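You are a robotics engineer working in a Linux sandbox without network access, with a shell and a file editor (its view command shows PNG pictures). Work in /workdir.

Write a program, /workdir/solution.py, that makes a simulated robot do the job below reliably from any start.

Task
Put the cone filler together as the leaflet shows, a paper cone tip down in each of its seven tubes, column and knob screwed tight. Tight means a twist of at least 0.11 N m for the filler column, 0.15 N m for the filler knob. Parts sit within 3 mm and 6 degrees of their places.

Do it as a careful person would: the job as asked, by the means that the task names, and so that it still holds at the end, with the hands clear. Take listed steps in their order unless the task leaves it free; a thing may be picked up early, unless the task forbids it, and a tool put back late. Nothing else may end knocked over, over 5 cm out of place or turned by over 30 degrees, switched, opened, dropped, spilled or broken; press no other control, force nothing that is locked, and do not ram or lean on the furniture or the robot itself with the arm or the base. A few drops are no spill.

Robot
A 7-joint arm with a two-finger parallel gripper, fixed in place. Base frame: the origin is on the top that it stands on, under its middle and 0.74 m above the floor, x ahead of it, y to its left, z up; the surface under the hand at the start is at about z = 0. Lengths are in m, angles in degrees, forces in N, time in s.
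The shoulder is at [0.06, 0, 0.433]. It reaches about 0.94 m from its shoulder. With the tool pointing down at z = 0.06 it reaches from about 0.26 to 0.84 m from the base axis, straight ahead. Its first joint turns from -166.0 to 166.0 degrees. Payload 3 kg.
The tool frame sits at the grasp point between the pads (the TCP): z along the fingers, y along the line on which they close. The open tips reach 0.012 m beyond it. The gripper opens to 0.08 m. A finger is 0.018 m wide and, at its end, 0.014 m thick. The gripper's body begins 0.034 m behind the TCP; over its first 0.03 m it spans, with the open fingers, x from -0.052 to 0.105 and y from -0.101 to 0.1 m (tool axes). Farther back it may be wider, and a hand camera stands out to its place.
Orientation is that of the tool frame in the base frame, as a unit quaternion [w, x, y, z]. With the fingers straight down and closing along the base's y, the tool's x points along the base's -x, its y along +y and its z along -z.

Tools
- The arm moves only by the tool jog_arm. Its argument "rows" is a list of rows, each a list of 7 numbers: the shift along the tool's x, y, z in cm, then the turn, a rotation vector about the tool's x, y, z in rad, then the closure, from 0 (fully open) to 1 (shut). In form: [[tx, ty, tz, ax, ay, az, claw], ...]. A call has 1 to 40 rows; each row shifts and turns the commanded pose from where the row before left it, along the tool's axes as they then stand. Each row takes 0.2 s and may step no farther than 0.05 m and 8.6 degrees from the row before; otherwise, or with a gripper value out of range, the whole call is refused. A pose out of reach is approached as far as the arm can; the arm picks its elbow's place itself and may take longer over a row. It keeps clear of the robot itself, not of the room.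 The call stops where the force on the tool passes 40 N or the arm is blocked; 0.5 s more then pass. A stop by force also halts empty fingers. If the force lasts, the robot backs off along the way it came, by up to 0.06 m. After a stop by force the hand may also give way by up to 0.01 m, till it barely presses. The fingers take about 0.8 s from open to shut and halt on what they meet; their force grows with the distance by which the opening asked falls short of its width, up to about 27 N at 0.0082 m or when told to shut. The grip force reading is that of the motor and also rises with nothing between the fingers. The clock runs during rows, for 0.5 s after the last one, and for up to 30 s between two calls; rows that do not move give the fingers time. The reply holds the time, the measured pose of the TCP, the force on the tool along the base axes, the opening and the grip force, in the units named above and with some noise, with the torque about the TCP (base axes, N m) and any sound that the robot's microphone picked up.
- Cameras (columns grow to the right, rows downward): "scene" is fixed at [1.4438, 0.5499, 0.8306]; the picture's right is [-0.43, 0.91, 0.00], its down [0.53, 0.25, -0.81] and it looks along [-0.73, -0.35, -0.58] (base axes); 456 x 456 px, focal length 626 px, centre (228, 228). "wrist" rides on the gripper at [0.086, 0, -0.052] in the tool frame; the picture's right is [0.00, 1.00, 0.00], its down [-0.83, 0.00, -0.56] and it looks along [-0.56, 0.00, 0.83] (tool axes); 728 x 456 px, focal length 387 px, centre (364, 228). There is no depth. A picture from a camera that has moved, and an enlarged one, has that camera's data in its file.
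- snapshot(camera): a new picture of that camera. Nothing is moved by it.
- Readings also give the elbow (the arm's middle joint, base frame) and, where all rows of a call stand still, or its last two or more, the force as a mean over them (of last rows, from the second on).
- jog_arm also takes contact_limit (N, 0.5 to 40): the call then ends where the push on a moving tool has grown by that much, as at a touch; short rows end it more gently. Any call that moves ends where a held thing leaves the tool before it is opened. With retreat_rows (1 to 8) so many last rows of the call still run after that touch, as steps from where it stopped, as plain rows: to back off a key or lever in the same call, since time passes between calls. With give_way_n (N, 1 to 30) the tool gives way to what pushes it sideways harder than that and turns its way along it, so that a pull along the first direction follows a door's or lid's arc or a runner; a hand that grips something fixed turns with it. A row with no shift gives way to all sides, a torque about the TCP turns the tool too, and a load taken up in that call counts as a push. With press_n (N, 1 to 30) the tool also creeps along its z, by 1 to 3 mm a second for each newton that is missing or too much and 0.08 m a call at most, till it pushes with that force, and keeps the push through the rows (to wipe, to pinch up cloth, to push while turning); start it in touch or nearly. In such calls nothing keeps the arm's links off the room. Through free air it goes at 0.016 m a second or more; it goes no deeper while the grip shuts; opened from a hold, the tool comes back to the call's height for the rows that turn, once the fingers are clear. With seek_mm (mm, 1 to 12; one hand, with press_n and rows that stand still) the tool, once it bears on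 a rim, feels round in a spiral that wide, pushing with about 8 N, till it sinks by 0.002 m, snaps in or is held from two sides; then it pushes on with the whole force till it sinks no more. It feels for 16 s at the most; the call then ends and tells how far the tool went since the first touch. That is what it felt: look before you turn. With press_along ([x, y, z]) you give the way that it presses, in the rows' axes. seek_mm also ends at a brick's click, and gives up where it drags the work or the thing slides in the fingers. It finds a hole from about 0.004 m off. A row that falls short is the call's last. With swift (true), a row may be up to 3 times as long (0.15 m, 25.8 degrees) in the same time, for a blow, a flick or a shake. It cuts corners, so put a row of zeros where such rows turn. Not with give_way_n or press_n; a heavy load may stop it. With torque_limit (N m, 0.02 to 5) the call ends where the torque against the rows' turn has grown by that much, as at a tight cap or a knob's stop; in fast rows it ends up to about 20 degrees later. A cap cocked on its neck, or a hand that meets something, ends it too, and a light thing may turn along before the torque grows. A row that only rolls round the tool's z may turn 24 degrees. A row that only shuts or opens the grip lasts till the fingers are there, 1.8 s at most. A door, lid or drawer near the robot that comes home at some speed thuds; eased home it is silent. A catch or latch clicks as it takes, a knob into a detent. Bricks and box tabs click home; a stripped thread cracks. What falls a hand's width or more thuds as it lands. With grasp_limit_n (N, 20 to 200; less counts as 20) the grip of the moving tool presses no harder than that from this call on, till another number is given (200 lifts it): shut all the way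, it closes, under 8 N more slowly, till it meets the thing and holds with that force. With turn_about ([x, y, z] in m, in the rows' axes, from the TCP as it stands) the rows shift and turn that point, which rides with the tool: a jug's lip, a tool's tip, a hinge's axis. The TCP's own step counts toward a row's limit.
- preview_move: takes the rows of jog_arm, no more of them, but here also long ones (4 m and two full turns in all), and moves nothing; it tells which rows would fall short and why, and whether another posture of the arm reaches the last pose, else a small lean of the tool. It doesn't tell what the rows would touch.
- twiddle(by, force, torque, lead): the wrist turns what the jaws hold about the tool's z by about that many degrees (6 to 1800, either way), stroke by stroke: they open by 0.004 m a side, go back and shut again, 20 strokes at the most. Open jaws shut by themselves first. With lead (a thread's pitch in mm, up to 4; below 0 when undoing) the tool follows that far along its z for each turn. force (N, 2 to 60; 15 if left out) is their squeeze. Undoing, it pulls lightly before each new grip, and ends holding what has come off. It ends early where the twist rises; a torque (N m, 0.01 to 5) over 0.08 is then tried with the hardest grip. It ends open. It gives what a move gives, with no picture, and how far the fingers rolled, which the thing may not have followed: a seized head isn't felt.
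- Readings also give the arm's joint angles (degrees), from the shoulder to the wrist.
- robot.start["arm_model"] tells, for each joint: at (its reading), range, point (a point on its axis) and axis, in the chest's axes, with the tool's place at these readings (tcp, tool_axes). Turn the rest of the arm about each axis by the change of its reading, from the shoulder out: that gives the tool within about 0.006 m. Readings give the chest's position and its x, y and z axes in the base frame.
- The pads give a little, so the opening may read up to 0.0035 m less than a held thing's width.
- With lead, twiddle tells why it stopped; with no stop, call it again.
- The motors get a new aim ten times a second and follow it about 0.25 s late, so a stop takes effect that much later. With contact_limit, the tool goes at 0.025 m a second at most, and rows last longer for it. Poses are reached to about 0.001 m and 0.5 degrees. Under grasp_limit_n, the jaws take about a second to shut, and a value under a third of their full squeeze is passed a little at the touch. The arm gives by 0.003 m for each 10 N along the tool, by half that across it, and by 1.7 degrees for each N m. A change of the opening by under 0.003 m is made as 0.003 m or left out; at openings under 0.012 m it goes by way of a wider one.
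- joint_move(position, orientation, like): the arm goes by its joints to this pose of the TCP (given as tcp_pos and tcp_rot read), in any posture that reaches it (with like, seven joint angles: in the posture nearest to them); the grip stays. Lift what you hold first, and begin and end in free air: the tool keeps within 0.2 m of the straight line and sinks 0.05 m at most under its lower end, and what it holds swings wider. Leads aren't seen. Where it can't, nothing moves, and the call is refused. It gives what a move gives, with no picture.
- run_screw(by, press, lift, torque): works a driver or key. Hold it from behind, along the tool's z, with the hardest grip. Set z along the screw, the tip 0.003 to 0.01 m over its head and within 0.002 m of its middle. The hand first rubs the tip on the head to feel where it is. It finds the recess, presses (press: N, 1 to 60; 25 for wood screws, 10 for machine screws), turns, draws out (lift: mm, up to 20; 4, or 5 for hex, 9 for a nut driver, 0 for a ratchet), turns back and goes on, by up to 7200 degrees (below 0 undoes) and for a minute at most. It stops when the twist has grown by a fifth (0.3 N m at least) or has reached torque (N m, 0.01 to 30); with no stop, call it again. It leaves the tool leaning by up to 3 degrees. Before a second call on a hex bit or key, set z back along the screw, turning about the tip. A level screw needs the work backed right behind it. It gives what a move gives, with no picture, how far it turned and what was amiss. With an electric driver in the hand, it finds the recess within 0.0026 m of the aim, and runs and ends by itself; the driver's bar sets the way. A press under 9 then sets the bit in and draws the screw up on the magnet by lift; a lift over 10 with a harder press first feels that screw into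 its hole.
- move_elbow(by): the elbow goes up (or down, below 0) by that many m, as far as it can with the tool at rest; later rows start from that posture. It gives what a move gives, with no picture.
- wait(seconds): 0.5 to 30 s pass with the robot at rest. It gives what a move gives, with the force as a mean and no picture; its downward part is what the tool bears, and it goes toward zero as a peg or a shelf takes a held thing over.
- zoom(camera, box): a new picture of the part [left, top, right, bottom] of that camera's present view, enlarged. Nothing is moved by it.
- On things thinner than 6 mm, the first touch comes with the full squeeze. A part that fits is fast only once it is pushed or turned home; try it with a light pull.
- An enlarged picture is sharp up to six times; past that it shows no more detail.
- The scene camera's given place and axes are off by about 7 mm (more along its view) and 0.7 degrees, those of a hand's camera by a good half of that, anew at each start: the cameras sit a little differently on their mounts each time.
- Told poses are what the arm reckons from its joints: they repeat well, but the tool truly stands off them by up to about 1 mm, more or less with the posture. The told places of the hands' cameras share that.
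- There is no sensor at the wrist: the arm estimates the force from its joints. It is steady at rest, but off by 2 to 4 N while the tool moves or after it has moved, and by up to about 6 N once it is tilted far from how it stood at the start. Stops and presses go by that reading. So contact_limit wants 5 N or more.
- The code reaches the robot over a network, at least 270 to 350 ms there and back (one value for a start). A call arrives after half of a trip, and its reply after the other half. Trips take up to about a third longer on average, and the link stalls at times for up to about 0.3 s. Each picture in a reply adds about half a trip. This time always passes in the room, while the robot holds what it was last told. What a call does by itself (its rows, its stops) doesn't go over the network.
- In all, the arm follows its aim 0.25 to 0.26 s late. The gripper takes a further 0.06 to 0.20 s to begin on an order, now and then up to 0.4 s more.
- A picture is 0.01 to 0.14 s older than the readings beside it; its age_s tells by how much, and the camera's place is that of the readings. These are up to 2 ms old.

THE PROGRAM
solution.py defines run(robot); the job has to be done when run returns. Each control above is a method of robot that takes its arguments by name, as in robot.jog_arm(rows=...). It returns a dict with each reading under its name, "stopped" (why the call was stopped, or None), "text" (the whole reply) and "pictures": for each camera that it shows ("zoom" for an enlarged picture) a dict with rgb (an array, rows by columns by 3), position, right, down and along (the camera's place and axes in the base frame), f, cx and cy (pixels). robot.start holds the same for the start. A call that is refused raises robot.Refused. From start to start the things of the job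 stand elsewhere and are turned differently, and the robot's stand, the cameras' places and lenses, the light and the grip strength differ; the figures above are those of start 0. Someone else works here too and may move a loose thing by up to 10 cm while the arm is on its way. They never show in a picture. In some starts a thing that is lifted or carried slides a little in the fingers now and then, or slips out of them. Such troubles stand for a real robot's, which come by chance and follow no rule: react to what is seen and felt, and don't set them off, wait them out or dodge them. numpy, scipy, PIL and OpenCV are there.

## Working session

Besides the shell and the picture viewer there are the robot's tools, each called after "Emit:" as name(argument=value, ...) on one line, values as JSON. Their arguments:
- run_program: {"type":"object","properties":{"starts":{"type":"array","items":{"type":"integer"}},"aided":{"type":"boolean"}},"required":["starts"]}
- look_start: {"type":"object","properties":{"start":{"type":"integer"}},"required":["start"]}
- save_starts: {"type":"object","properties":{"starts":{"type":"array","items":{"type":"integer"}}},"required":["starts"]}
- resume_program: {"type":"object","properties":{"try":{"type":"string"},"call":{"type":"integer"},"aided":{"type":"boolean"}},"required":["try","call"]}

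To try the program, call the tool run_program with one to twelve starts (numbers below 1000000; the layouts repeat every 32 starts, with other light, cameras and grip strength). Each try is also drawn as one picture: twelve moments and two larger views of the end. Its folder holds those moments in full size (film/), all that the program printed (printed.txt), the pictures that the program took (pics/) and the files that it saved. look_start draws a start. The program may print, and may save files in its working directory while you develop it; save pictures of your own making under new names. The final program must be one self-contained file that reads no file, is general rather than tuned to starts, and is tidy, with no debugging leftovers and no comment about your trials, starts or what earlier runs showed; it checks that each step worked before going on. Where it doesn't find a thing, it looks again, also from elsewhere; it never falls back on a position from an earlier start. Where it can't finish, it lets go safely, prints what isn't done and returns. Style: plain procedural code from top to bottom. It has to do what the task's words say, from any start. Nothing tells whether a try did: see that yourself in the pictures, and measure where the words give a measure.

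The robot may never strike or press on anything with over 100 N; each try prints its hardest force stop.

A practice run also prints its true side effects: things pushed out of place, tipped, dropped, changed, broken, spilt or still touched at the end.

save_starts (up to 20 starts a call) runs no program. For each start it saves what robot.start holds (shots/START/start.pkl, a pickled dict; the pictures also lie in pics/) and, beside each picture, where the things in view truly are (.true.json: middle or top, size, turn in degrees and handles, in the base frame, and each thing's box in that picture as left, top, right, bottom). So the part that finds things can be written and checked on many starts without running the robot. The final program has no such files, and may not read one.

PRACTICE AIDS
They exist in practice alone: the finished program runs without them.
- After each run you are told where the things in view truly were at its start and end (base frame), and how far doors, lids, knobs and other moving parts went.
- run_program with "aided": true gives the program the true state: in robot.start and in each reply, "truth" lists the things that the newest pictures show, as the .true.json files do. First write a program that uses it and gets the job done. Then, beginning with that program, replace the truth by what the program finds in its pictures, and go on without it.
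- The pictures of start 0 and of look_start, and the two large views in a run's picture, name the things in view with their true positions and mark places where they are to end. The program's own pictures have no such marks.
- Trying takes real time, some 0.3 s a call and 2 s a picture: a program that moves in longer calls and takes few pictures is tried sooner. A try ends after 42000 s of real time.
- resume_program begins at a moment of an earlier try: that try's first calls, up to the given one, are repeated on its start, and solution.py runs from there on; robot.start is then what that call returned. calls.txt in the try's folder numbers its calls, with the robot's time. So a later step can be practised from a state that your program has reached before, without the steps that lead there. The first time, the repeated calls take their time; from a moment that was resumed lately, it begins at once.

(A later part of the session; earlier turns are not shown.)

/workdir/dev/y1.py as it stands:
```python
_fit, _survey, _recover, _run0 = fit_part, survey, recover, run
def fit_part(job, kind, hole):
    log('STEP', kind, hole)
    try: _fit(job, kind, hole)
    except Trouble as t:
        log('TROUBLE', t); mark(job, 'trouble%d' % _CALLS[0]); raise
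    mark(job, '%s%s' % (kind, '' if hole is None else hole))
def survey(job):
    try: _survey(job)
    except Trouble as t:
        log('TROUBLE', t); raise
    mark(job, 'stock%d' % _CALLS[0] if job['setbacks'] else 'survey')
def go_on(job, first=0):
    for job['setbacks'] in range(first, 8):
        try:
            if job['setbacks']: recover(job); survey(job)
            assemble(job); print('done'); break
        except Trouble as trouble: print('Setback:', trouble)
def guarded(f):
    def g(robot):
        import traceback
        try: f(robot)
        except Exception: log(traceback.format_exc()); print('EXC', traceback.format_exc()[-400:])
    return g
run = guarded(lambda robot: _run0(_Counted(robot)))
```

Emit:
run_program(starts=[67,43,46,71], aided=true)

```text
start 67: the program ran to its end; ended at 706 s after 323 calls; force stops 0; side effects: none; picture: runs/050_start67/film.png
truly, at the start (base frame, m): filler base middle [0.451, -0.028, 0.017], turned 56.0 degrees; guide disc middle [0.235, 0.085, 0.011], turned -85.0 degrees; cone tube middle [0.177, -0.152, 0.059], turned 27.0 degrees; paper cone middle [0.661, -0.146, 0.061], turned 3.0 degrees; cone tube middle [0.215, -0.132, 0.059], turned 27.0 degrees; paper cone middle [0.703, -0.144, 0.061], turned 3.0 degrees; cone tube middle [0.252, -0.113, 0.059], turned 27.0 degrees; paper cone middle [0.745, -0.142, 0.061], turned 3.0 degrees; cone tube middle [0.289, -0.094, 0.059], turned 27.0 degrees; paper cone middle [0.787, -0.139, 0.061], turned 3.0 degrees; cone tube middle [0.173, -0.097, 0.059], turned 27.0 degrees; paper cone middle [0.679, -0.095, 0.061], turned 3.0 degrees; cone tube middle [0.21, -0.078, 0.059], turned 27.0 degrees; paper cone middle [0.721, -0.093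, 0.061], turned 3.0 degrees; cone tube middle [0.248, -0.059, 0.059], turned 27.0 degrees; paper cone middle [0.763, -0.091, 0.061], turned 3.0 degrees
truly, at the end (base frame, m): filler base middle [0.451, -0.028, 0.017], turned 56.0 degrees; guide disc middle [0.452, -0.027, 0.073], turned -99.0 degrees; cone tube middle [0.177, -0.152, 0.059], turned 27.0 degrees; paper cone middle [0.661, -0.146, 0.061], turned 3.0 degrees; cone tube middle [0.215, -0.132, 0.059], turned 27.0 degrees; paper cone middle [0.703, -0.144, 0.061], turned 3.0 degrees; cone tube middle [0.328, -0.06, 0.026], turned -89.0 degrees; paper cone middle [0.745, -0.142, 0.061], turned 3.0 degrees; cone tube middle [0.483, 0.001, 0.063], turned 61.0 degrees; paper cone middle [0.787, -0.139, 0.061], turned 3.0 degrees; cone tube middle [0.173, -0.097, 0.059], turned 27.0 degrees; paper cone middle [0.679, -0.095, 0.061], turned 3.0 degrees; cone tube middle [0.21, -0.078, 0.059], turned 27.0 degrees; paper cone middle [0.721, -0.093, 0.061], turned 3.0 degrees; cone tube middle [0.248, -0.059, 0.059], turned 27.0 degrees; paper cone middle [0.763, -0.091, 0.061], turned 3.0 degrees
Setback: the tube was dropped on purpose
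Setback: the tube is not where it was
Setback: the tube is not where it was
Setback: the tube is not where it was
Setback: the tube is not where it was
Setback: the tube is not where it was
Not done: tube 2, tube 3, tube 4, tube 5, tube 6, tube 7, cone 1, cone 2, cone 3, cone 4, cone 5, cone 6, cone 7, dish, knob

start 43: the program ran to its end; ended at 1170 s after 537 calls; force stops 0; side effects: none; picture: runs/050_start43/film.png
truly, at the start (base frame, m): filler base middle [0.028, -0.448, 0.017], turned 82.0 degrees; guide disc middle [-0.027, -0.682, 0.011], turned 88.0 degrees; cone tube middle [0.226, -0.729, 0.059], turned 108.0 degrees; paper cone middle [0.257, -0.333, 0.061], turned 81.0 degrees; cone tube middle [0.213, -0.69, 0.059], turned 108.0 degrees; paper cone middle [0.264, -0.291, 0.061], turned 81.0 degrees; cone tube middle [0.2, -0.65, 0.059], turned 108.0 degrees; paper cone middle [0.27, -0.25, 0.061], turned 81.0 degrees; cone tube middle [0.186, -0.61, 0.059], turned 108.0 degrees; paper cone middle [0.277, -0.208, 0.061], turned 81.0 degrees; cone tube middle [0.172, -0.725, 0.059], turned 108.0 degrees; paper cone middle [0.211, -0.304, 0.061], turned 81.0 degrees; cone tube middle [0.159, -0.685, 0.059], turned 108.0 degrees; paper cone middle [0.218, -0.263, 0.061], turned 81.0 degrees; cone tube middle [0.146, -0.645, 0.059], turned 108.0 degrees; paper cone middle [0.224, -0.221, 0.061], turned 81.0 degrees
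truly, at the end (base frame, m): filler base middle [0.028, -0.448, 0.017], turned 82.0 degrees; guide disc middle [0.028, -0.448, 0.073], turned 134.0 degrees; cone tube middle [0.031, -0.491, 0.063], turned 68.0 degrees; paper cone middle [0.257, -0.333, 0.061], turned 81.0 degrees; cone tube middle [-0.015, -0.442, 0.063], turned -129.0 degrees; paper cone middle [0.264, -0.291, 0.061], turned 81.0 degrees; cone tube middle [0.043, -0.408, 0.063], turned -50.0 degrees; paper cone middle [0.27, -0.25, 0.061], turned 81.0 degrees; cone tube middle [0.069, -0.434, 0.063], turned -152.0 degrees; paper cone middle [0.277, -0.208, 0.061], turned 81.0 degrees; cone tube middle [-0.004, -0.477, 0.063], turned 176.0 degrees; paper cone middle [0.211, -0.304, 0.061], turned 81.0 degrees; cone tube middle [0.006, -0.411, 0.063], turned -50.0 degrees; paper cone middle [0.218, -0.263, 0.061], turned 81.0 degrees; cone tube middle [0.141, -0.537, 0.009], turned 17.0 degrees; paper cone middle [0.224, -0.221, 0.061], turned 81.0 degrees
Setback: the tube was dropped on purpose
Setback: the tube is out of reach
Setback: the tube is out of reach
Setback: the tube is out of reach
Setback: the tube is out of reach
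Setback: the tube is out of reach
Setback: the tube is out of reach
Setback: the tube is out of reach
Not done: tube 7, cone 1, cone 2, cone 3, cone 4, cone 5, cone 6, cone 7, dish, knob

start 46: the program ran to its end; ended at 2121 s after 899 calls; force stops 0; side effects: none; picture: runs/050_start46/film.png
truly, at the start (base frame, m): filler base middle [0.026, -0.507, 0.017], turned -83.0 degrees; guide disc middle [-0.014, -0.797, 0.011], turned -113.0 degrees; cone tube middle [0.186, -0.845, 0.059], turned 78.0 degrees; paper cone middle [0.243, -0.377, 0.061], turned 77.0 degrees; cone tube middle [0.195, -0.804, 0.059], turned 78.0 degrees; paper cone middle [0.252, -0.336, 0.061], turned 77.0 degrees; cone tube middle [0.203, -0.763, 0.059], turned 78.0 degrees; paper cone middle [0.261, -0.295, 0.061], turned 77.0 degrees; cone tube middle [0.212, -0.722, 0.059], turned 78.0 degrees; paper cone middle [0.27, -0.254, 0.061], turned 77.0 degrees; cone tube middle [0.142, -0.814, 0.059], turned 78.0 degrees; paper cone middle [0.199, -0.345, 0.061], turned 77.0 degrees; cone tube middle [0.15, -0.773, 0.059], turned 78.0 degrees; paper cone middle [0.208, -0.304, 0.061], turned 77.0 degrees; cone tube middle [0.159, -0.732, 0.059], turned 78.0 degrees; paper cone middle [0.217, -0.263, 0.061], turned 77.0 degrees
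truly, at the end (base frame, m): filler base middle [0.026, -0.507, 0.017], turned -83.0 degrees; guide disc middle [0.026, -0.507, 0.073], turned 72.0 degrees; cone tube middle [0.186, -0.845, 0.059], turned 78.0 degrees; paper cone middle [0.243, -0.377, 0.061], turned 77.0 degrees; cone tube middle [-0.015, -0.493, 0.063], turned 117.0 degrees; paper cone middle [0.252, -0.336, 0.061], turned 77.0 degrees; cone tube middle [0.012, -0.467, 0.063], turned -136.0 degrees; paper cone middle [0.261, -0.295, 0.061], turned 77.0 degrees; cone tube middle [0.049, -0.471, 0.063], turned -96.0 degrees; paper cone middle [0.27, -0.254, 0.061], turned 77.0 degrees; cone tube middle [-0.01, -0.53, 0.063], turned -127.0 degrees; paper cone middle [0.199, -0.345, 0.061], turned 77.0 degrees; cone tube middle [0.202, -0.595, 0.009], turned -16.0 degrees; paper cone middle [0.208, -0.304, 0.061], turned 77.0 degrees; cone tube middle [0.069, -0.502, 0.063], turned 20.0 degrees; paper cone middle [0.217, -0.263, 0.061], turned 77.0 degrees
Setback: no tube was found
Setback: the tube was dropped on purpose
Setback: the jaws missed the tube
Setback: no tube was found
Setback: the tube is not where it was
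Setback: the tube would not go in
Setback: the tube does not seem to sit right
Setback: the tube is not where it was
Setback: no tube was found
Setback: the tube is not where it was
Setback: no tube was found
Setback: the tube is not where it was
Setback: no tube was found
Setback: no tube was found
Not done: tube 6, tube 7, cone 1, cone 2, cone 3, cone 4, cone 5, cone 6, cone 7, dish, knob

start 71: the program ran to its end; ended at 1402 s after 695 calls; force stops 0; side effects: none; picture: runs/050_start71/film.png
truly, at the start (base frame, m): filler base middle [0.541, 0.013, 0.017], turned -2.0 degrees; guide disc middle [0.717, 0.003, 0.011], turned -16.0 degrees; cone tube middle [0.836, 0.177, 0.059], turned 172.0 degrees; paper cone middle [0.42, 0.263, 0.061], turned -149.0 degrees; cone tube middle [0.795, 0.183, 0.059], turned 172.0 degrees; paper cone middle [0.384, 0.241, 0.061], turned -149.0 degrees; cone tube middle [0.753, 0.189, 0.059], turned 172.0 degrees; paper cone middle [0.348, 0.22, 0.061], turned -149.0 degrees; cone tube middle [0.712, 0.194, 0.059], turned 172.0 degrees; paper cone middle [0.312, 0.198, 0.061], turned -149.0 degrees; cone tube middle [0.809, 0.13, 0.059], turned 172.0 degrees; paper cone middle [0.428, 0.209, 0.061], turned -149.0 degrees; cone tube middle [0.767, 0.136, 0.059], turned 172.0 degrees; paper cone middle [0.392, 0.187, 0.061], turned -149.0 degrees; cone tube middle [0.725, 0.142, 0.059], turned 172.0 degrees; paper cone middle [0.356, 0.166, 0.061], turned -149.0 degrees
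truly, at the end (base frame, m): filler base middle [0.541, 0.013, 0.017], turned -2.0 degrees; guide disc middle [0.542, 0.013, 0.073], turned -3.0 degrees; cone tube middle [0.583, 0.002, 0.063], turned -107.0 degrees; paper cone middle [0.575, 0.039, 0.069], turned 169.0 degrees; paper cone middle [0.753, 0.2, 0.03], turned -71.0 degrees; cone tube middle [0.576, 0.039, 0.063], turned 52.0 degrees; paper cone middle [0.558, -0.025, 0.069], turned 151.0 degrees; cone tube middle [0.559, -0.026, 0.063], turned -117.0 degrees; paper cone middle [0.541, 0.057, 0.069], turned 165.0 degrees; cone tube middle [0.542, 0.056, 0.063], turned -73.0 degrees; filling dish middle [0.261, 0.009, 0.013], turned -30.0 degrees; filler knob middle [0.639, 0.157, 0.013], turned -150.0 degrees; tube rack middle [0.766, 0.16, 0.013], turned 173.0 degrees; peg block middle [0.595, 0.238, 0.011], turned -179.0 degrees
Setback: the tube was dropped on purpose
Setback: the cone was dropped on purpose
Setback: the cone is out of reach
Setback: the cone does not seem to sit right
Setback: no place was found to lay the cone
Setback: no place was found to set the cone down
Setback: no place was found to set the cone down
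Setback: no place was found to set the cone down
Setback: no place was found to set the cone down
Not done: tube 3, tube 4, tube 6, cone 3, cone 4, cone 5, cone 6, cone 7, dish, knob
```

```bash
cd /workdir; ls; ls runs | tail -20; wc -l src/*.py; cat dev/mk.py
```

```text
dev
pics
runs
shots
solution.py
src
src_v1
src_v2
src_v3
src_v4
src_v5
src_v6
start0
tmp
045_start68
046_start12
046_start2
046_start5
046_start7
047_start12
047_start2
047_start5
047_start7
048_start12
048_start3
048_start34
048_start5
049_start11
049_start3
049_start34
050_start43
050_start46
050_start67
050_start71
   46 src/10_head.py
   62 src/20_shapes.py
  156 src/30_vision.py
  106 src/40_arm.py
  102 src/45_room.py
  169 src/50_motion.py
  146 src/60_survey.py
  274 src/70_work.py
  163 src/75_pick.py
  209 src/80_place.py
  106 src/85_stray.py
   95 src/90_run.py
 1634 total
import sys, glob, pickle, zlib, base64
s = ''.join(open(f).read() for f in sorted(glob.glob('/workdir/src/[0-9]*.py'))) + open('/workdir/dev/dbg.py').read() + (open('/workdir/dev/y1.py').read() if sys.argv[1] != 'y1' else '')
if len(sys.argv) > 2:
    f = glob.glob(f'/workdir/runs/{sys.argv[2]}*/mark_{sys.argv[3]}.pkl')[0]; b = open(f, 'rb').read()
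    print(f, 'call', pickle.loads(b)[1]); s += '_STATE = %r\n' % base64.b64encode(zlib.compress(b))
open('/workdir/solution.py', 'w').write(s + open(f'/workdir/dev/{sys.argv[1]}.py').read())
```

```bash
cd /workdir; cat src/10_head.py src/20_shapes.py src/30_vision.py
```

```text
"""Puts the cone filler together: column, guide disc, tubes, cones, dish, knob."""
import contextlib
import itertools

import cv2
import numpy as np
from scipy import ndimage
from scipy.optimize import least_squares
from scipy.spatial.transform import Rotation

UP = np.array([0.0, 0.0, 1.0])
LEVEL = np.eye(3)


class Trouble(Exception):
    """A step did not work out."""


def unit(v):
    return v / np.maximum(np.linalg.norm(v, axis=-1, keepdims=True), 1e-12)


def turn(vector):
    return Rotation.from_rotvec(vector).as_matrix()


def spin(degrees):
    return turn(UP * np.radians(degrees))


def flat(v):
    return np.asarray(v) * [1, 1, 0]


def gap(a, b):
    """Distance as seen from above."""
    return np.linalg.norm(flat(np.asarray(a) - b), axis=-1)


def bearing(v):
    return np.degrees(np.arctan2(v[1], v[0]))


def wrap(degrees, period=360.0):
    return (degrees + period / 2) % period - period / 2


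# ---------------------------------------------------------------- the parts' shapes
# Every part is round. Its origin is the middle of its foot and its z is its axis. An outline is
# a table of edge points: place and tangent in a frame whose x faces the camera, and the offset
# of the hole that the point belongs to.

RING, PITCH = 0.043, 360 / 7
HOLES = np.array([spin(PITCH * k) @ [RING, 0, 0] for k in range(7)])
BASE_TOP = 0.022


def circle(z, radius, count, arc=(0, 360), offset=(0, 0, 0)):
    a = np.radians(arc[0] + (np.arange(count) + 0.5) / count * (arc[1] - arc[0]))
    c, s, o = np.cos(a), np.sin(a), np.zeros(count)
    return np.c_[radius * c, radius * s, o + z, -s, c, o, np.tile(offset, (count, 1))]


def holes(z, radius, count, arc=(0, 360)):
    return np.vstack([circle(z, radius, count, arc, hole) for hole in HOLES])


def flanks(low, high, low_radius, high_radius, count):
    z, r, o = np.linspace(low, high, count), np.linspace(low_radius, high_radius, count), np.zeros(count)
    slope = (high_radius - low_radius) / (high - low)
    return np.vstack([np.c_[o, side * r, z, o, o + side * slope, o + 1, o, o, o] for side in (-1, 1)])


OUTLINE = {
    'base': np.vstack([circle(0.0208, 0.075, 40), holes(BASE_TOP, 0.0116, 12), holes(0.0202, 0.0101, 12)]),
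    'disc': np.vstack([circle(0.004, 0.062, 24, (90, 270)), circle(0.0, 0.062, 16, (-80, 80)),
                       holes(0.0027, 0.0103, 6, (-75, 75)), holes(0.0, 0.0103, 6, (105, 255)),
                       circle(0.022, 0.0074, 12)]),
    'dish': np.vstack([circle(0.02, 0.0645, 24), circle(0.02, 0.06, 24), circle(0.026, 0.0043, 16),
                       circle(0.026, 0.015, 16), holes(0.010, 0.0091, 8), holes(0.008, 0.0071, 8)]),
    'knob': np.vstack([circle(0.023, 0.0157, 30, (70, 290)), circle(0.025, 0.0137, 20),
                       circle(0.0, 0.011, 6, (-40, 40))]),
    'column': np.vstack([circle(0.13, 0.003, 12), circle(0.1288, 0.004, 8, (90, 270)),
                         flanks(0.099, 0.126, 0.004, 0.004, 8), flanks(0.045, 0.089, 0.007, 0.007, 12),
                         circle(0.093, 0.007, 8, (-70, 70)), circle(0.0942, 0.0058, 8, (-70, 70)),
                         circle(0.04, 0.0114, 10, (-100, 100)), circle(0.04, 0.007, 6, (-70, 70))]),
    'tube': np.vstack([circle(0.105, 0.0097, 28), circle(0.105, 0.0076, 12), circle(0.104, 0.0066, 12),
                       flanks(0.06, 0.1, 0.0097, 0.0097, 6)]),
    'cone': np.vstack([circle(0.109, 0.0055, 28), flanks(0.06, 0.103, 0.0046, 0.0059, 8)]),
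}
# In the hand, slim parts show their whole length, with the floor of a tube and the filter of a cone.
HELD_OUTLINE = {
    **OUTLINE,
    'column': np.vstack([OUTLINE['column'], flanks(0.004, 0.036, 0.0119, 0.0119, 5),
                         circle(0.0, 0.0118, 10, (-70, 70)), circle(0.0115, 0.0118, 8, (-60, 60))]),
    'tube': np.vstack([circle(0.105, 0.0096, 28), circle(0.105, 0.0075, 20), flanks(0.012, 0.07, 0.0093, 0.0093, 7),
                       circle(0.001, 0.0094, 16, (-70, 70)), circle(0.0097, 0.0093, 8, (-45, 45))]),
    'cone': np.vstack([circle(0.109, 0.0056, 32), flanks(0.003, 0.08, 0.0029, 0.0053, 12),
                       circle(0.0, 0.0029, 12, (-70, 70)), circle(0.026, 0.0037, 12, (-70, 70))]),
}
# Heights and radii along those parts that can lie on their side.
PROFILE = {'column': ([0, 0.04, 0.041, 0.093, 0.094, 0.13], [0.012, 0.012, 0.007, 0.007, 0.004, 0.004]),
           'tube': ([0, 0.105], [0.0094, 0.0094]), 'cone': ([0, 0.109], [0.0029, 0.0056]),
           'knob': ([0, 0.011, 0.012, 0.025], [0.011, 0.011, 0.0157, 0.0157])}
# How steeply their axes can then rise from the foot.
REST_SLOPES = {'column': (0,), 'tube': (0,), 'cone': (1.4,), 'knob': (21, 0)}
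KNOB_ON_ITS_HEAD = np.vstack([circle(0.002, 0.0157, 16, (-75, 75)), circle(0.013, 0.0157, 10, (70, 130)),
                              circle(0.013, 0.0157, 10, (230, 290)), circle(0.025, 0.011, 24), circle(0.025, 0.005, 12)])

# ---------------------------------------------------------------- pictures

def make_view(picture, eye, axes, blind=()):
    """A picture with its camera and a field that holds the direction of its edges.

    blind lists clouds of points: what lies behind them in the picture is left out.
    """
    smooth = cv2.GaussianBlur(np.sqrt(picture['rgb'].astype(np.float32) + 4), (0, 0), 0.9)
    gx, gy = cv2.Sobel(smooth, cv2.CV_32F, 1, 0) / 8, cv2.Sobel(smooth, cv2.CV_32F, 0, 1) / 8
    xx, yy, xy = (gx * gx).sum(2), (gy * gy).sum(2), (gx * gy).sum(2)
    grain = float(np.sqrt(np.percentile(xx + yy, 40)))
    field = np.dstack([xx - yy, 2 * xy]) / (xx + yy + (0.08 + 2.5 * grain) ** 2)[..., None]
    view = {'rgb': picture['rgb'], 'smooth': smooth, 'field': field.astype(np.float32), 'grain': grain,
            'eye': eye, 'axes': axes, 'f': picture['f'], 'cx': picture['cx'], 'cy': picture['cy'],
            'blind': blind, 'clear': np.pad(np.ones(np.array(xx.shape) - 4, np.float32), 2)}
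    for cloud in blind:
        cv2.fillConvexPoly(view['clear'], cv2.convexHull(np.clip(project(view, cloud), -9000, 9000).astype(np.int32)), 0)
    return view


def told_axes(picture):
    return Rotation.from_matrix(np.array([picture['right'], picture['down'], picture['along']]).T).as_matrix()


def project(view, points):
    local = (points - view['eye']) @ view['axes']
    return local[..., :2] / np.maximum(local[..., 2:], 1e-3) * view['f'] + [view['cx'] - 0.5, view['cy'] - 0.5]


def sample(image, pixels):
    pixels = np.clip(pixels, -10, 10000).astype(np.float32)
    return cv2.remap(image, pixels[..., 0], pixels[..., 1], cv2.INTER_LINEAR, borderMode=cv2.BORDER_REPLICATE)


def inside(view, pixels):
    return sample(view['clear'], pixels).reshape(pixels.shape[:-1]) > 0.99


def trace(view, outline, places, frame):
    """Pixels and edge normals of an outline, for the part standing at each of these places."""
    axis = frame[:, 2]
    front = view['eye'] - places
    front = front - np.outer(front @ axis, axis)
    facing = np.stack([unit(front), np.cross(axis, unit(front)), np.broadcast_to(axis, front.shape)], 1)
    sine = np.minimum(abs(outline[:, 1] * outline[:, 5]) / (np.linalg.norm(front, axis=1)[:, None] + 1e-9), 0.6)
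    widened = outline[:, :3] * np.stack([1 + 0 * sine, (1 - sine ** 2) ** -0.5, 1 + 0 * sine], -1)
    points = places[:, None] + widened @ facing + outline[:, 6:] @ frame.T
    pixels = project(view, points)
    tangents = unit(project(view, points + outline[:, 3:6] @ facing * 1e-4) - pixels)
    return pixels, tangents[..., ::-1] * [1, -1]


def match(views, outline, places, frame=LEVEL):
    """How well the pictures' edges agree with the outline at each place: about 0 (not) to 1."""
    places = np.atleast_2d(places)
    total, weight = np.zeros(len(places)), np.zeros(len(places))
    for view in views:
        for first in range(0, len(places), 4000):
            batch = slice(first, first + 4000)
            pixels, n = trace(view, outline, places[batch], frame)
            field, seen = sample(view['field'], pixels), inside(view, pixels)
            agree = field[..., 0] * (n[..., 0] ** 2 - n[..., 1] ** 2) + field[..., 1] * 2 * n[..., 0] * n[..., 1]
            total[batch] += (agree * seen).mean(1)
            weight[batch] += seen.mean(1)
    return total / np.maximum(weight, 0.6 * len(views))


def grid(middle, reach, step):
    ticks = np.arange(-round(reach / step), round(reach / step) + 1) * step
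    x, y = np.meshgrid(ticks, ticks, indexing='ij')
    return np.stack([x, y, 0 * x], -1) + middle


def search(views, outline, places, frame=LEVEL):
    """The best of these places, with the best turn of a ring of holes: score, place, frame."""
    places, in_hole = places.reshape(-1, 3), outline[:, 6:].any(1)
    best = (-1.0, places[0], frame)
    if in_hole.any():
        places = places[np.argsort(-match(views, outline[~in_hole], places, frame))[:60]]
    for angle in np.arange(0, PITCH, PITCH / 17) if in_hole.any() else [0]:
        scores = match(views, outline, places, frame @ spin(angle))
        if scores.max() > best[0]:
            best = (scores.max(), places[scores.argmax()], frame @ spin(angle))
    return best


def nearest_edges(view, pixels, normals, reach):
    """For each pixel, the strongest edge nearby along its normal, and whether there is one."""
    steps = np.arange(-reach - 1, reach + 1.01, 0.5)
    profile = sample(view['smooth'], pixels[:, None] + normals[:, None] * steps[:, None])
    slope, steps = np.linalg.norm(profile[:, 2:] - profile[:, :-2], axis=2), steps[1:-1]
    slope = ndimage.gaussian_filter1d(slope, 1.0, axis=1, mode='nearest')
    middle = slope[:, 1:-1]
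    peak = (middle >= slope[:, :-2]) & (middle > slope[:, 2:]) & (middle > 0.05 + 1.5 * view['grain'])
    merit = np.where(peak, np.sqrt(middle) * np.exp(-(steps[1:-1] / reach) ** 2), 0)
    rows, k = np.arange(len(pixels)), merit.argmax(1) + 1
    a, b, c = slope[rows, k - 1], slope[rows, k], slope[rows, k + 1]
    shift = steps[k] + np.clip(0.25 * (a - c) / np.minimum(a - 2 * b + c, -1e-6), -0.25, 0.25)
    return pixels + normals * shift[:, None], (merit.max(1) > 0) & inside(view, pixels)


def fit_edges(scene, guess, spread, reaches=(4, 2.5, 1.5, 1.5)):
    """Adjusts numbers until the outlines that scene(numbers) lists lie on the pictures' edges.

    scene gives (view, outline, place, frame) entries; spread is how far off each guess may be.
    Returns the numbers and the share of the outlines' points that found their edge.
    """
    guess, spread = np.array(guess, float), np.array(spread, float)

    def traces(scaled):
        return [(view, *(part[0] for part in trace(view, outline, place[None], frame)))
                for view, outline, place, frame in scene(guess + scaled * spread)]

    def misses(scaled):
        return np.concatenate([((pixels - edge) * normals).sum(1)[found] for (_, pixels, _), (normals, edge, found)
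                               in zip(traces(scaled), targets)])

    def tempered(scaled):
        miss = misses(scaled) * 3 / reach
        return np.r_[np.sign(miss) * np.sqrt(np.log1p(miss ** 2)) * reach / 3, scaled * 0.5]

    scaled = np.zeros(len(guess))
    for reach in reaches:
        targets = [(normals, *nearest_edges(view, pixels, normals, reach)) for view, pixels, normals in traces(scaled)]
        scaled = least_squares(tempered, scaled, max_nfev=12).x
    shown = sum(inside(view, pixels).sum() for view, pixels, _ in traces(scaled))
    return guess + scaled * spread, (abs(misses(scaled)) < 1.0).sum() / max(shown, 1)


def refine(views, outline, place, frame=LEVEL, height_spread=3e-4):
    """A part's place and its turn about the upright, from a near guess: share of edges found, place, frame."""
    numbers, share = fit_edges(lambda v: [(view, outline, v[:3], spin(v[3]) @ frame) for view in views],
                               [*place, 0], [0.003, 0.003, height_spread, 3])
    return share, numbers[:3], spin(numbers[3]) @ frame


def shrink(view, place, grain):
    """The view reduced so that a pixel spans about this length at the place."""
    scale = np.linalg.norm(place - view['eye']) / view['f'] / grain
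    if scale > 0.85:
        return view
    rgb = cv2.resize(view['rgb'], None, fx=scale, fy=scale, interpolation=cv2.INTER_AREA)
    lens = {name: view[name] * scale for name in ('f', 'cx', 'cy')}
    return make_view({'rgb': rgb, **lens}, view['eye'], view['axes'], view['blind'])


def locate(views, outline, guess, reach, height_spread=3e-4):
    """Finds an upright part within reach of a guess: score, place, frame."""
    grain = 0.001 if abs(outline[:, :2]).max() > 0.03 else 0.0005
    coarse = [shrink(view, guess + UP * outline[:, 2].max(), grain) for view in views]
    _, place, frame = search(coarse, outline, grid(guess, reach, 1.5 * grain))
    _, place, frame = refine(coarse, outline, place, frame, height_spread)
    _, place, frame = refine(views, outline, place, frame, height_spread)
    return match(coarse, outline, place, frame)[0], place, frame
```

```bash
cd /workdir; cat src/40_arm.py src/45_room.py src/50_motion.py
```

```text
# ---------------------------------------------------------------- the arm
# A stance is [x, y, z, heading, lean]: the hand camera faces the heading, and a lean turns the
# hand about the jaws' line so that the camera rises.

SHOULDER = np.array([0.06, 0.0, 0.433])
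UPPER_ARM, ELBOW, FOREARM, WRIST, HAND = 0.316, 0.0825, 0.384, 0.088, 0.207
JOINT_RANGE = np.array([[-164, 164], [-99, 99], [-164, 164], [6, 174], [-164, 164], [-33, 179], [-209, 119]])
CAMERA_PLACE = np.array([0.086, 0.0, -0.052])
CAMERA_AXES = turn([0, np.radians(-34.25), 0]) @ spin(90)


def tip(degrees):
    return turn([0, np.radians(degrees), 0])


def tool_axes(stance):
    return spin(stance[3]) @ tip(180 + stance[4])


def stance_of(place, axes):
    return np.array([*place, bearing(axes[:, 1]) - 90, np.degrees(np.arctan2(axes[2, 0], -axes[2, 2]))])


def forward(q):
    """The tool's place and axes at these joint angles."""
    upper = spin(q[0]) @ tip(q[1]) @ spin(q[2])
    fore = upper @ tip(q[3])
    hand = fore @ spin(q[4]) @ tip(q[5])
    place = SHOULDER + upper @ [ELBOW, 0, UPPER_ARM] + fore @ [-ELBOW, 0, FOREARM] + hand @ [-WRIST, 0, HAND]
    return place, hand @ spin(q[6])


def postures(stance):
    """The joint angles that reach a stance, and how awkward each set of them is."""
    def dot(a, b):
        return (a * b).sum(-1)

    def angle(axis, a, b):
        return np.arctan2(dot(axis, np.cross(a, b)), dot(a, b))

    x, y, z = tool_axes(stance).T
    q7, bend, side = (a.ravel() for a in np.meshgrid(np.radians(np.arange(-204, 115, 3)), [-1, 1], [-1, 1]))
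    offset = np.outer(np.sin(q7), y) - np.outer(np.cos(q7), x)
    wrist = stance[:3] - HAND * z - WRIST * offset - SHOULDER
    first, second = np.hypot(UPPER_ARM, ELBOW), np.hypot(FOREARM, ELBOW)
    with np.errstate(invalid='ignore'):
        q4 = np.arccos((dot(wrist, wrist) - first ** 2 - second ** 2) / (2 * first * second))
        q4 += np.arctan2(ELBOW, UPPER_ARM) + np.arctan2(ELBOW, FOREARM)
        along = UPPER_ARM * np.cos(q4) + ELBOW * np.sin(q4) + FOREARM
        q6 = np.arctan2(dot(wrist, offset), wrist @ z) + bend * np.arccos(along / np.hypot(wrist @ z, dot(wrist, offset)))
        fore = np.outer(np.cos(q6), z) + np.sin(q6)[:, None] * offset
        hinge = unit(np.cross(wrist, fore))
        upper = np.cos(q4)[:, None] * fore - np.sin(q4)[:, None] * np.cross(hinge, fore)
        q1 = np.arctan2(side * upper[:, 1], side * upper[:, 0])
        q3 = angle(upper, np.c_[-np.sin(q1), np.cos(q1), 0 * q1], hinge)
        q5 = angle(fore, hinge, np.cross(offset, z))
        q = np.degrees(np.c_[q1, side * np.arccos(upper[:, 2]), q3, q4, q5, q6, q7])
    room = np.minimum(q - JOINT_RANGE[:, 0], JOINT_RANGE[:, 1] - q)
    fine = (room > 1.5).all(1) & (gap(wrist, 0) > 0.15) & (upper[:, 2] > 0.02)
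    strain = ((hinge[:, 2] / 0.5) ** 2 + (q[:, 2] / 90) ** 2 + (q[:, 4] / 55) ** 2 + np.exp(-room / 4).sum(1) * 3
              + np.exp((34 - q[:, 3]) / 6) + np.exp((q[:, 3] - 167) / 2.5) + np.exp((0.17 - gap(wrist, 0)) / 0.015))
    return q[fine], strain[fine]


def least_strain(stance):
    return postures(stance)[1].min(initial=np.inf)


def route(stances, start=None):
    """The smoothest run of postures through stances: its cost, and the joint angles."""
    layers = [postures(stance) for stance in stances]
    if start is not None:
        layers[0] = (np.array([start], float), np.zeros(1))
    if not all(len(q) for q, _ in layers):
        return np.inf, None
    cost, links = layers[0][1], []
    for (before, _), (after, strain) in zip(layers, layers[1:]):
        total = cost + (((after[:, None] - before) / 20) ** 2).sum(2)
        links.append(total.argmin(1))
        cost = total.min(1) + (strain + (after[:, 2] / 45) ** 2) * (3 if after is layers[-1][0] else 0.3)
    chosen = [cost.argmin()]
    for link in links[::-1]:
        chosen.append(link[chosen[-1]])
    return cost.min(), np.array([q[k] for (q, _), k in zip(layers, chosen[::-1])])


def between(a, b):
    count = max(1, int(np.ceil(max(np.linalg.norm((b - a)[:3]) / 0.04, abs(b - a)[3:].max() / 15))))
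    return list(np.linspace(a, b, count + 1)[1:])


def way_up(stance, height):
    """Stances that lead straight up, and toward easier reach only where the arm needs it."""
    path = [np.array(stance, float)]
    while path[-1][2] < height - 0.005:
        step = path[-1].copy()
        step[2] = min(height, step[2] + 0.03)
        outward = flat(step[:3] - SHOULDER)
        allowed = max(4, least_strain(path[-1]) - 0.5)
        for _ in range(8):
            if least_strain(step) <= allowed:
                break
            step[:3] += 0.01 * unit(outward) * np.sign(0.5 - np.linalg.norm(outward))
        path.append(step)
    return path


# ---------------------------------------------------------------- room for the hand

# Radius and height of the cylinders that make up each part, and of the holder round a slim one.
BULK = {'base': [(0.075, BASE_TOP)], 'disc': [(0.062, 0.004), (0.015, 0.022)],
        'dish': [(0.0645, 0.02), (0.015, 0.026)], 'knob': [(0.016, 0.025)],
        'column': [(0.012, 0.04), (0.007, 0.093), (0.004, 0.13)], 'tube': [(0.0095, 0.105)], 'cone': [(0.006, 0.109)]}
HOLDER = (0.04, 0.028)
# Opposite corners of the plate that the robot stands on.
STAND = np.array([[-0.2, -0.14, -0.02], [0.15, 0.196, 0.1]])
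SLIM, SCREWED = ('column', 'tube', 'cone'), ('column', 'knob')
# Boxes in the tool's frame, as least and most x, y (mirrored) and z.
HAND_BOXES = np.array([[[-0.024, 0, -0.05], [0.024, 0.102, -0.034]], [[-0.033, 0, -0.11], [0.033, 0.102, -0.045]],
                       [[-0.053, 0, -0.11], [0, 0.024, -0.034]], [[0, 0, -0.11], [0.11, 0.065, -0.036]],
                       [[-0.06, 0, -0.26], [0.06, 0.06, -0.1]]])
FINGER_BOXES = np.array([[[-0.009, 0, -0.004], [0.009, 0.015, 0.012]], [[-0.0105, 0, -0.034], [0.0105, 0.026, -0.004]]])


def pillar(place, radius, top):
    """Points on an upright cylinder that reaches from the table to a height."""
    rings = [(z, radius) for z in np.arange(top, 0, -0.012)] + [(top, r) for r in np.arange(radius - 0.012, 0, -0.012)]
    return np.vstack([circle(z, r, max(8, int(r * 700)))[:, :3] for z, r in rings]) + flat(place)


def robot_stand():
    x, y, z = np.meshgrid(*(np.linspace(low, high, count) for low, high, count in zip(*STAND, (26, 25, 4))))
    return np.vstack([np.c_[x.ravel(), y.ravel(), z.ravel()], pillar(SHOULDER, 0.075, 0.5)])


def is_lying(part):
    return part['frame'][2, 2] < 0.5


def footprint(part):
    """The upright cylinders that take in a part: middle, radius and top of each."""
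    bulk = BULK[part['kind']]
    if is_lying(part):
        return [(part['place'] + part['frame'][:, 2] * along, bulk[0][0], 2 * bulk[0][0])
                for along in np.arange(0.005, bulk[-1][1], 0.01)]
    return [(part['place'], radius, part['place'][2] + height) for radius, height in bulk]


def holder(part):
    """The cylinder that takes in the rack round a part, if it stands in one."""
    return [(part['place'], *HOLDER)] if part['kind'] in SLIM and part['state'] == 'loose' else []


def obstacles(job, but=()):
    """Points on all that stands about, but for some parts."""
    cylinders = [cylinder for part in job['parts'] for cylinder in holder(part)]
    for part in job['parts']:
        if part['state'] != 'held' and not any(part is other for other in but):
            cylinders += footprint(part)
    return np.vstack([job['fixed'], *(pillar(*cylinder) for cylinder in cylinders)])


def around(points, place):
    return points[gap(points, place) < 0.3]


def box_gap(points, boxes):
    beyond = np.maximum(boxes[:, None, 0] - points, points - boxes[:, None, 1])
    return (np.linalg.norm(np.maximum(beyond, 0), axis=2) + np.minimum(beyond.max(2), 0)).min(initial=1.0)


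def hand_room(place, axes, opening, points):
    """How far the hand's body, and how far the fingers, are from the points and the table."""
    local = (points - place) @ axes
    local[:, 1] = abs(local[:, 1])
    lowest = place[2] + (HAND_BOXES * axes[2]).min(1).sum(1).min()
    return min(box_gap(local, HAND_BOXES), lowest), box_gap(local, FINGER_BOXES + [0, opening / 2, 0])


def crowding(stance, opening, points):
    """A cost that soars as the hand, the fingers or the wrist come near the points or the table."""
    q, strain = postures(stance)
    if not len(q):
        return np.inf
    axes, roll = tool_axes(stance), np.radians(q[strain.argmin(), 6])
    wrist = stance[:3] + axes @ [WRIST * np.cos(roll), -WRIST * np.sin(roll), -HAND]
    hand, fingers = hand_room(stance[:3], axes, opening, points)
    hand = min(hand, wrist[2] - 0.075, np.linalg.norm(points - wrist, axis=1).min(initial=1.0) - 0.075)
    return strain.min() + sum(3 * np.exp(-room / 0.012) + 30 * np.exp(-room / 0.002) for room in (hand, fingers))


def leeway(job, place, axes, points):
    """How far the hand at a pose, with what it holds, is from the points."""
    points = points[np.linalg.norm(points - place, axis=1) < 0.25]
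    room = min(hand_room(place, axes, job['reply']['gripper_width'], points))
    if job['held']:
        foot, frame = held_pose(job, (place, axes))
        local, bulk = (points - foot) @ frame, BULK[job['held']['kind']]
        beyond = np.maximum([gap(local, 0) - bulk[0][0], np.maximum(-local[:, 2], local[:, 2] - bulk[-1][1])], 0)
        room = min(room, np.hypot(*beyond).min(initial=1.0))
    return room


def held_pose(job, tool=None):
    """Place and frame of the part in the hand."""
    place, axes = tool or (job['place'], job['axes'])
    return place + axes @ job['held']['offset'], axes @ job['held']['turn']


# ---------------------------------------------------------------- moving
# The job's state is one dict: the robot, its last readings, its aim, and all that was found.

CRUISE_HEIGHT = 0.185


def take_readings(job, reply, aim=None):
    """Notes a reply. The aim is kept where the arm got there, else it is where the arm is."""
    w, x, y, z = reply['tcp_rot']
    job['reply'] = reply
    job['place'], job['axes'] = np.array(reply['tcp_pos'], float), Rotation.from_quat([x, y, z, w]).as_matrix()
    arrived = (aim is not None and not reply['stopped'] and np.linalg.norm(aim[0] - job['place']) < 0.003
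               and Rotation.from_matrix(aim[1].T @ job['axes']).magnitude() < 0.03)
    job['aim'] = aim if arrived else (job['place'], job['axes'])
    if job['held'] and ('left the tool' in str(reply['stopped']) or reply['gripper_width'] < 0.002):
        lose(job, job['held'], 'slipped out of the fingers')
    return arrived


def forget(job, part):
    job['parts'] = [other for other in job['parts'] if other is not part]


def lose(job, part, how):
    """Strikes a part off the list and reports what became of it."""
    job['held'] = None
    forget(job, part)
    raise Trouble(f"the {part['kind']} {how}")


def move(job, place, axes=None, step=0.03, **options):
    """Goes straight to a pose; tells whether it got there."""
    start, start_axes = job['aim']
    axes = start_axes if axes is None else axes
    twist = Rotation.from_matrix(start_axes.T @ axes).as_rotvec()
    count = int(np.clip(np.ceil(max(np.linalg.norm(place - start) / step, np.linalg.norm(twist) / 0.13)), 1, 40))
    rows = [[*((start_axes @ turn(twist * k / count)).T @ (place - start) * 100 / count), *(twist / count), job['claw']]
            for k in range(count)]
    return take_readings(job, job['robot'].jog_arm(rows=np.array(rows).tolist(), **options), (np.array(place), axes))


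def rise(job, height):
    return move(job, job['aim'][0] + UP * height, step=0.015)


def set_jaws(job, opening, **options):
    """Drives the jaws to an opening; returns the one that they reached."""
    job['claw'] = float(np.clip(1 - opening / 0.08, 0, 1))
    take_readings(job, job['robot'].jog_arm(rows=[[0] * 6 + [job['claw']]], **options), job['aim'])
    return job['reply']['gripper_width']


def way_to(job, goal, height, points):
    """Stances and joint angles up to a height (or higher, to clear the points), across, and down to the goal."""
    start, best = stance_of(*job['aim']), (np.inf, None, None)
    near = start[3] + wrap(goal[3] - start[3])
    for extra in (0, 0.05, 0.1, 0.16):
        if best[0] < extra * 200:
            break
        up = way_up(start, height + extra)
        for heading in (near, near - np.copysign(360, near - start[3])):
            down = way_up([*goal[:3], heading, goal[4]], height + extra)[::-1]
            middle = (up[-1] + down[0]) / 2
            outward = flat(middle[:3] - SHOULDER)
            middle[:3] += unit(outward) * max(0, 0.42 - np.linalg.norm(outward))
            for across in (between(up[-1], down[0]), between(up[-1], middle) + between(middle, down[0])):
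                path = up + across + down[1:]
                cost, q = route(path, job['reply']['joint angles'])
                cost += extra * 200
                if cost < best[0]:
                    rooms = np.array([leeway(job, s[:3], tool_axes(s), points) for s in path])
                    cost += (100 * np.exp(-np.maximum(rooms[1:-1], -0.01) / 0.006)).sum()
                if cost < best[0]:
                    best = (cost, path, q)
    log('way', round(best[0], 1), best[1] and round(max(s[2] for s in best[1]), 3), best[1] and mm(min(leeway(job, s[:3], tool_axes(s), points) for s in best[1])))
    return best[1:]


def follow(job, path, joints, points):
    """Runs along a route by joint moves, each as long as stays close to it or well clear of the points."""
    def is_safe(a, b):
        for k in range(a + 1, b):
            place, axes = forward(joints[a] + (k - a) / (b - a) * (joints[b] - joints[a]))
            end = place + 0.1 * axes[:, 2]
            line = np.array([s[:3] + 0.1 * tool_axes(s)[:, 2] for s in np.linspace(path[k - 1], path[k + 1], 9)])
            astray = np.linalg.norm(line - end, axis=1).min()
            if astray > 0.006 and (astray > 0.08 or end[2] < line[:, 2].min() - 0.015 or place[2] < CRUISE_HEIGHT - 0.02
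                                   or leeway(job, place, axes, points) < 0.02):
                return False
        return True

    at, farthest = 0, len(path) - 1
    while at < len(path) - 1:
        to = next(k for k in range(farthest, at, -1) if is_safe(at, k))
        place, axes = path[to][:3], tool_axes(path[to])
        try:
            reply = job['robot'].joint_move(position=place.tolist(), like=joints[to].tolist(),
                                            orientation=np.roll(Rotation.from_matrix(axes).as_quat(), 1).tolist())
            arrived = take_readings(job, reply, (place, axes))
        except job['robot'].Refused:
            if to > at + 1:
                farthest = (at + to) // 2
                continue
            arrived = move(job, place, axes)
        if not arrived or abs(joints[to] - job['reply']['joint angles']).max() > 40:
            return arrived and to == len(path) - 1
        at, farthest = to, len(path) - 1
    return True


def travel(job, goal, height=None):
    """Goes to a stance by way of a height, with a new plan if the arm leaves the first; tells whether it got there.

    Where the arm meets something on its way, that stance and those like it are barred from then on.
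    """
    if height is None:
        height = CRUISE_HEIGHT + (np.linalg.norm(job['held']['offset']) if job['held'] else 0.015)
    points = obstacles(job)
    for _ in range(2 if least_strain(goal) < np.inf else 0):
        if any(gap(goal[:3], other[:3]) < 0.03 and abs(wrap(goal[3] - other[3])) < 45 for other in job['barred']):
            break
        path, joints = way_to(job, goal, height, points)
        if path is None or follow(job, path, joints, points):
            return path is not None
        if job['reply']['stopped']:
            job['barred'].append(goal)
    return False


def camera_pose(place, axes, mount):
    """Where the hand camera is; mount is its shift and turn from the told seat."""
    return place + axes @ (CAMERA_PLACE + mount[:3]), axes @ turn(mount[3:]) @ CAMERA_AXES


def facing(target, heading, lean, distance):
    """The stance in which the hand camera has the target in its middle."""
    axes = tool_axes([0, 0, 0, heading, lean])
    return np.array([*(target - axes @ (CAMERA_AXES[:, 2] * distance + CAMERA_PLACE)), heading, lean])


def look(job, at=None, enlarge=1.0):
    """A hand camera view, enlarged about a point if one is given. It is blind behind the fingers."""
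    if at is None:
        picture = job['robot'].snapshot(camera='wrist')['pictures']['wrist']
    else:
        lens = job['robot'].start['pictures']['wrist']
        half = np.array([lens['cx'], lens['cy']])
        eye, axes = camera_pose(job['place'], job['axes'], job['mount'])
        middle = project({**lens, 'eye': eye, 'axes': axes}, at)
        middle = np.clip(middle, half / enlarge, 2 * half - half / enlarge)
        box = np.r_[middle - half / enlarge, middle + half / enlarge]
        picture = job['robot'].zoom(camera='wrist', box=box.tolist())['pictures']['zoom']
    place, axes = job['place'], told_axes(picture) @ CAMERA_AXES.T
    corners = np.array([corner for box in FINGER_BOXES for corner in itertools.product(*box.T)])
    corners[:, 1] += job['reply']['gripper_width'] / 2 + 0.001
    fingers = [place + (corners * [1, side, 1]) @ axes.T for side in (-1, 1)]
    return {**make_view(picture, *camera_pose(place, axes, job['mount']), fingers), 'tool': (place, axes)}


def past_held(job, view):
    """The view, also blind behind the part in the hand."""
    if not job['held']:
        return view
    foot, frame = held_pose(job, view['tool'])
    bulk = BULK[job['held']['kind']]
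    hull = np.vstack([circle(z, radius + 0.001, 24)[:, :3] for radius, top in bulk for z in (0, top)])
    return {**view, **make_view(view, view['eye'], view['axes'], view['blind'] + [foot + hull @ frame.T])}
```

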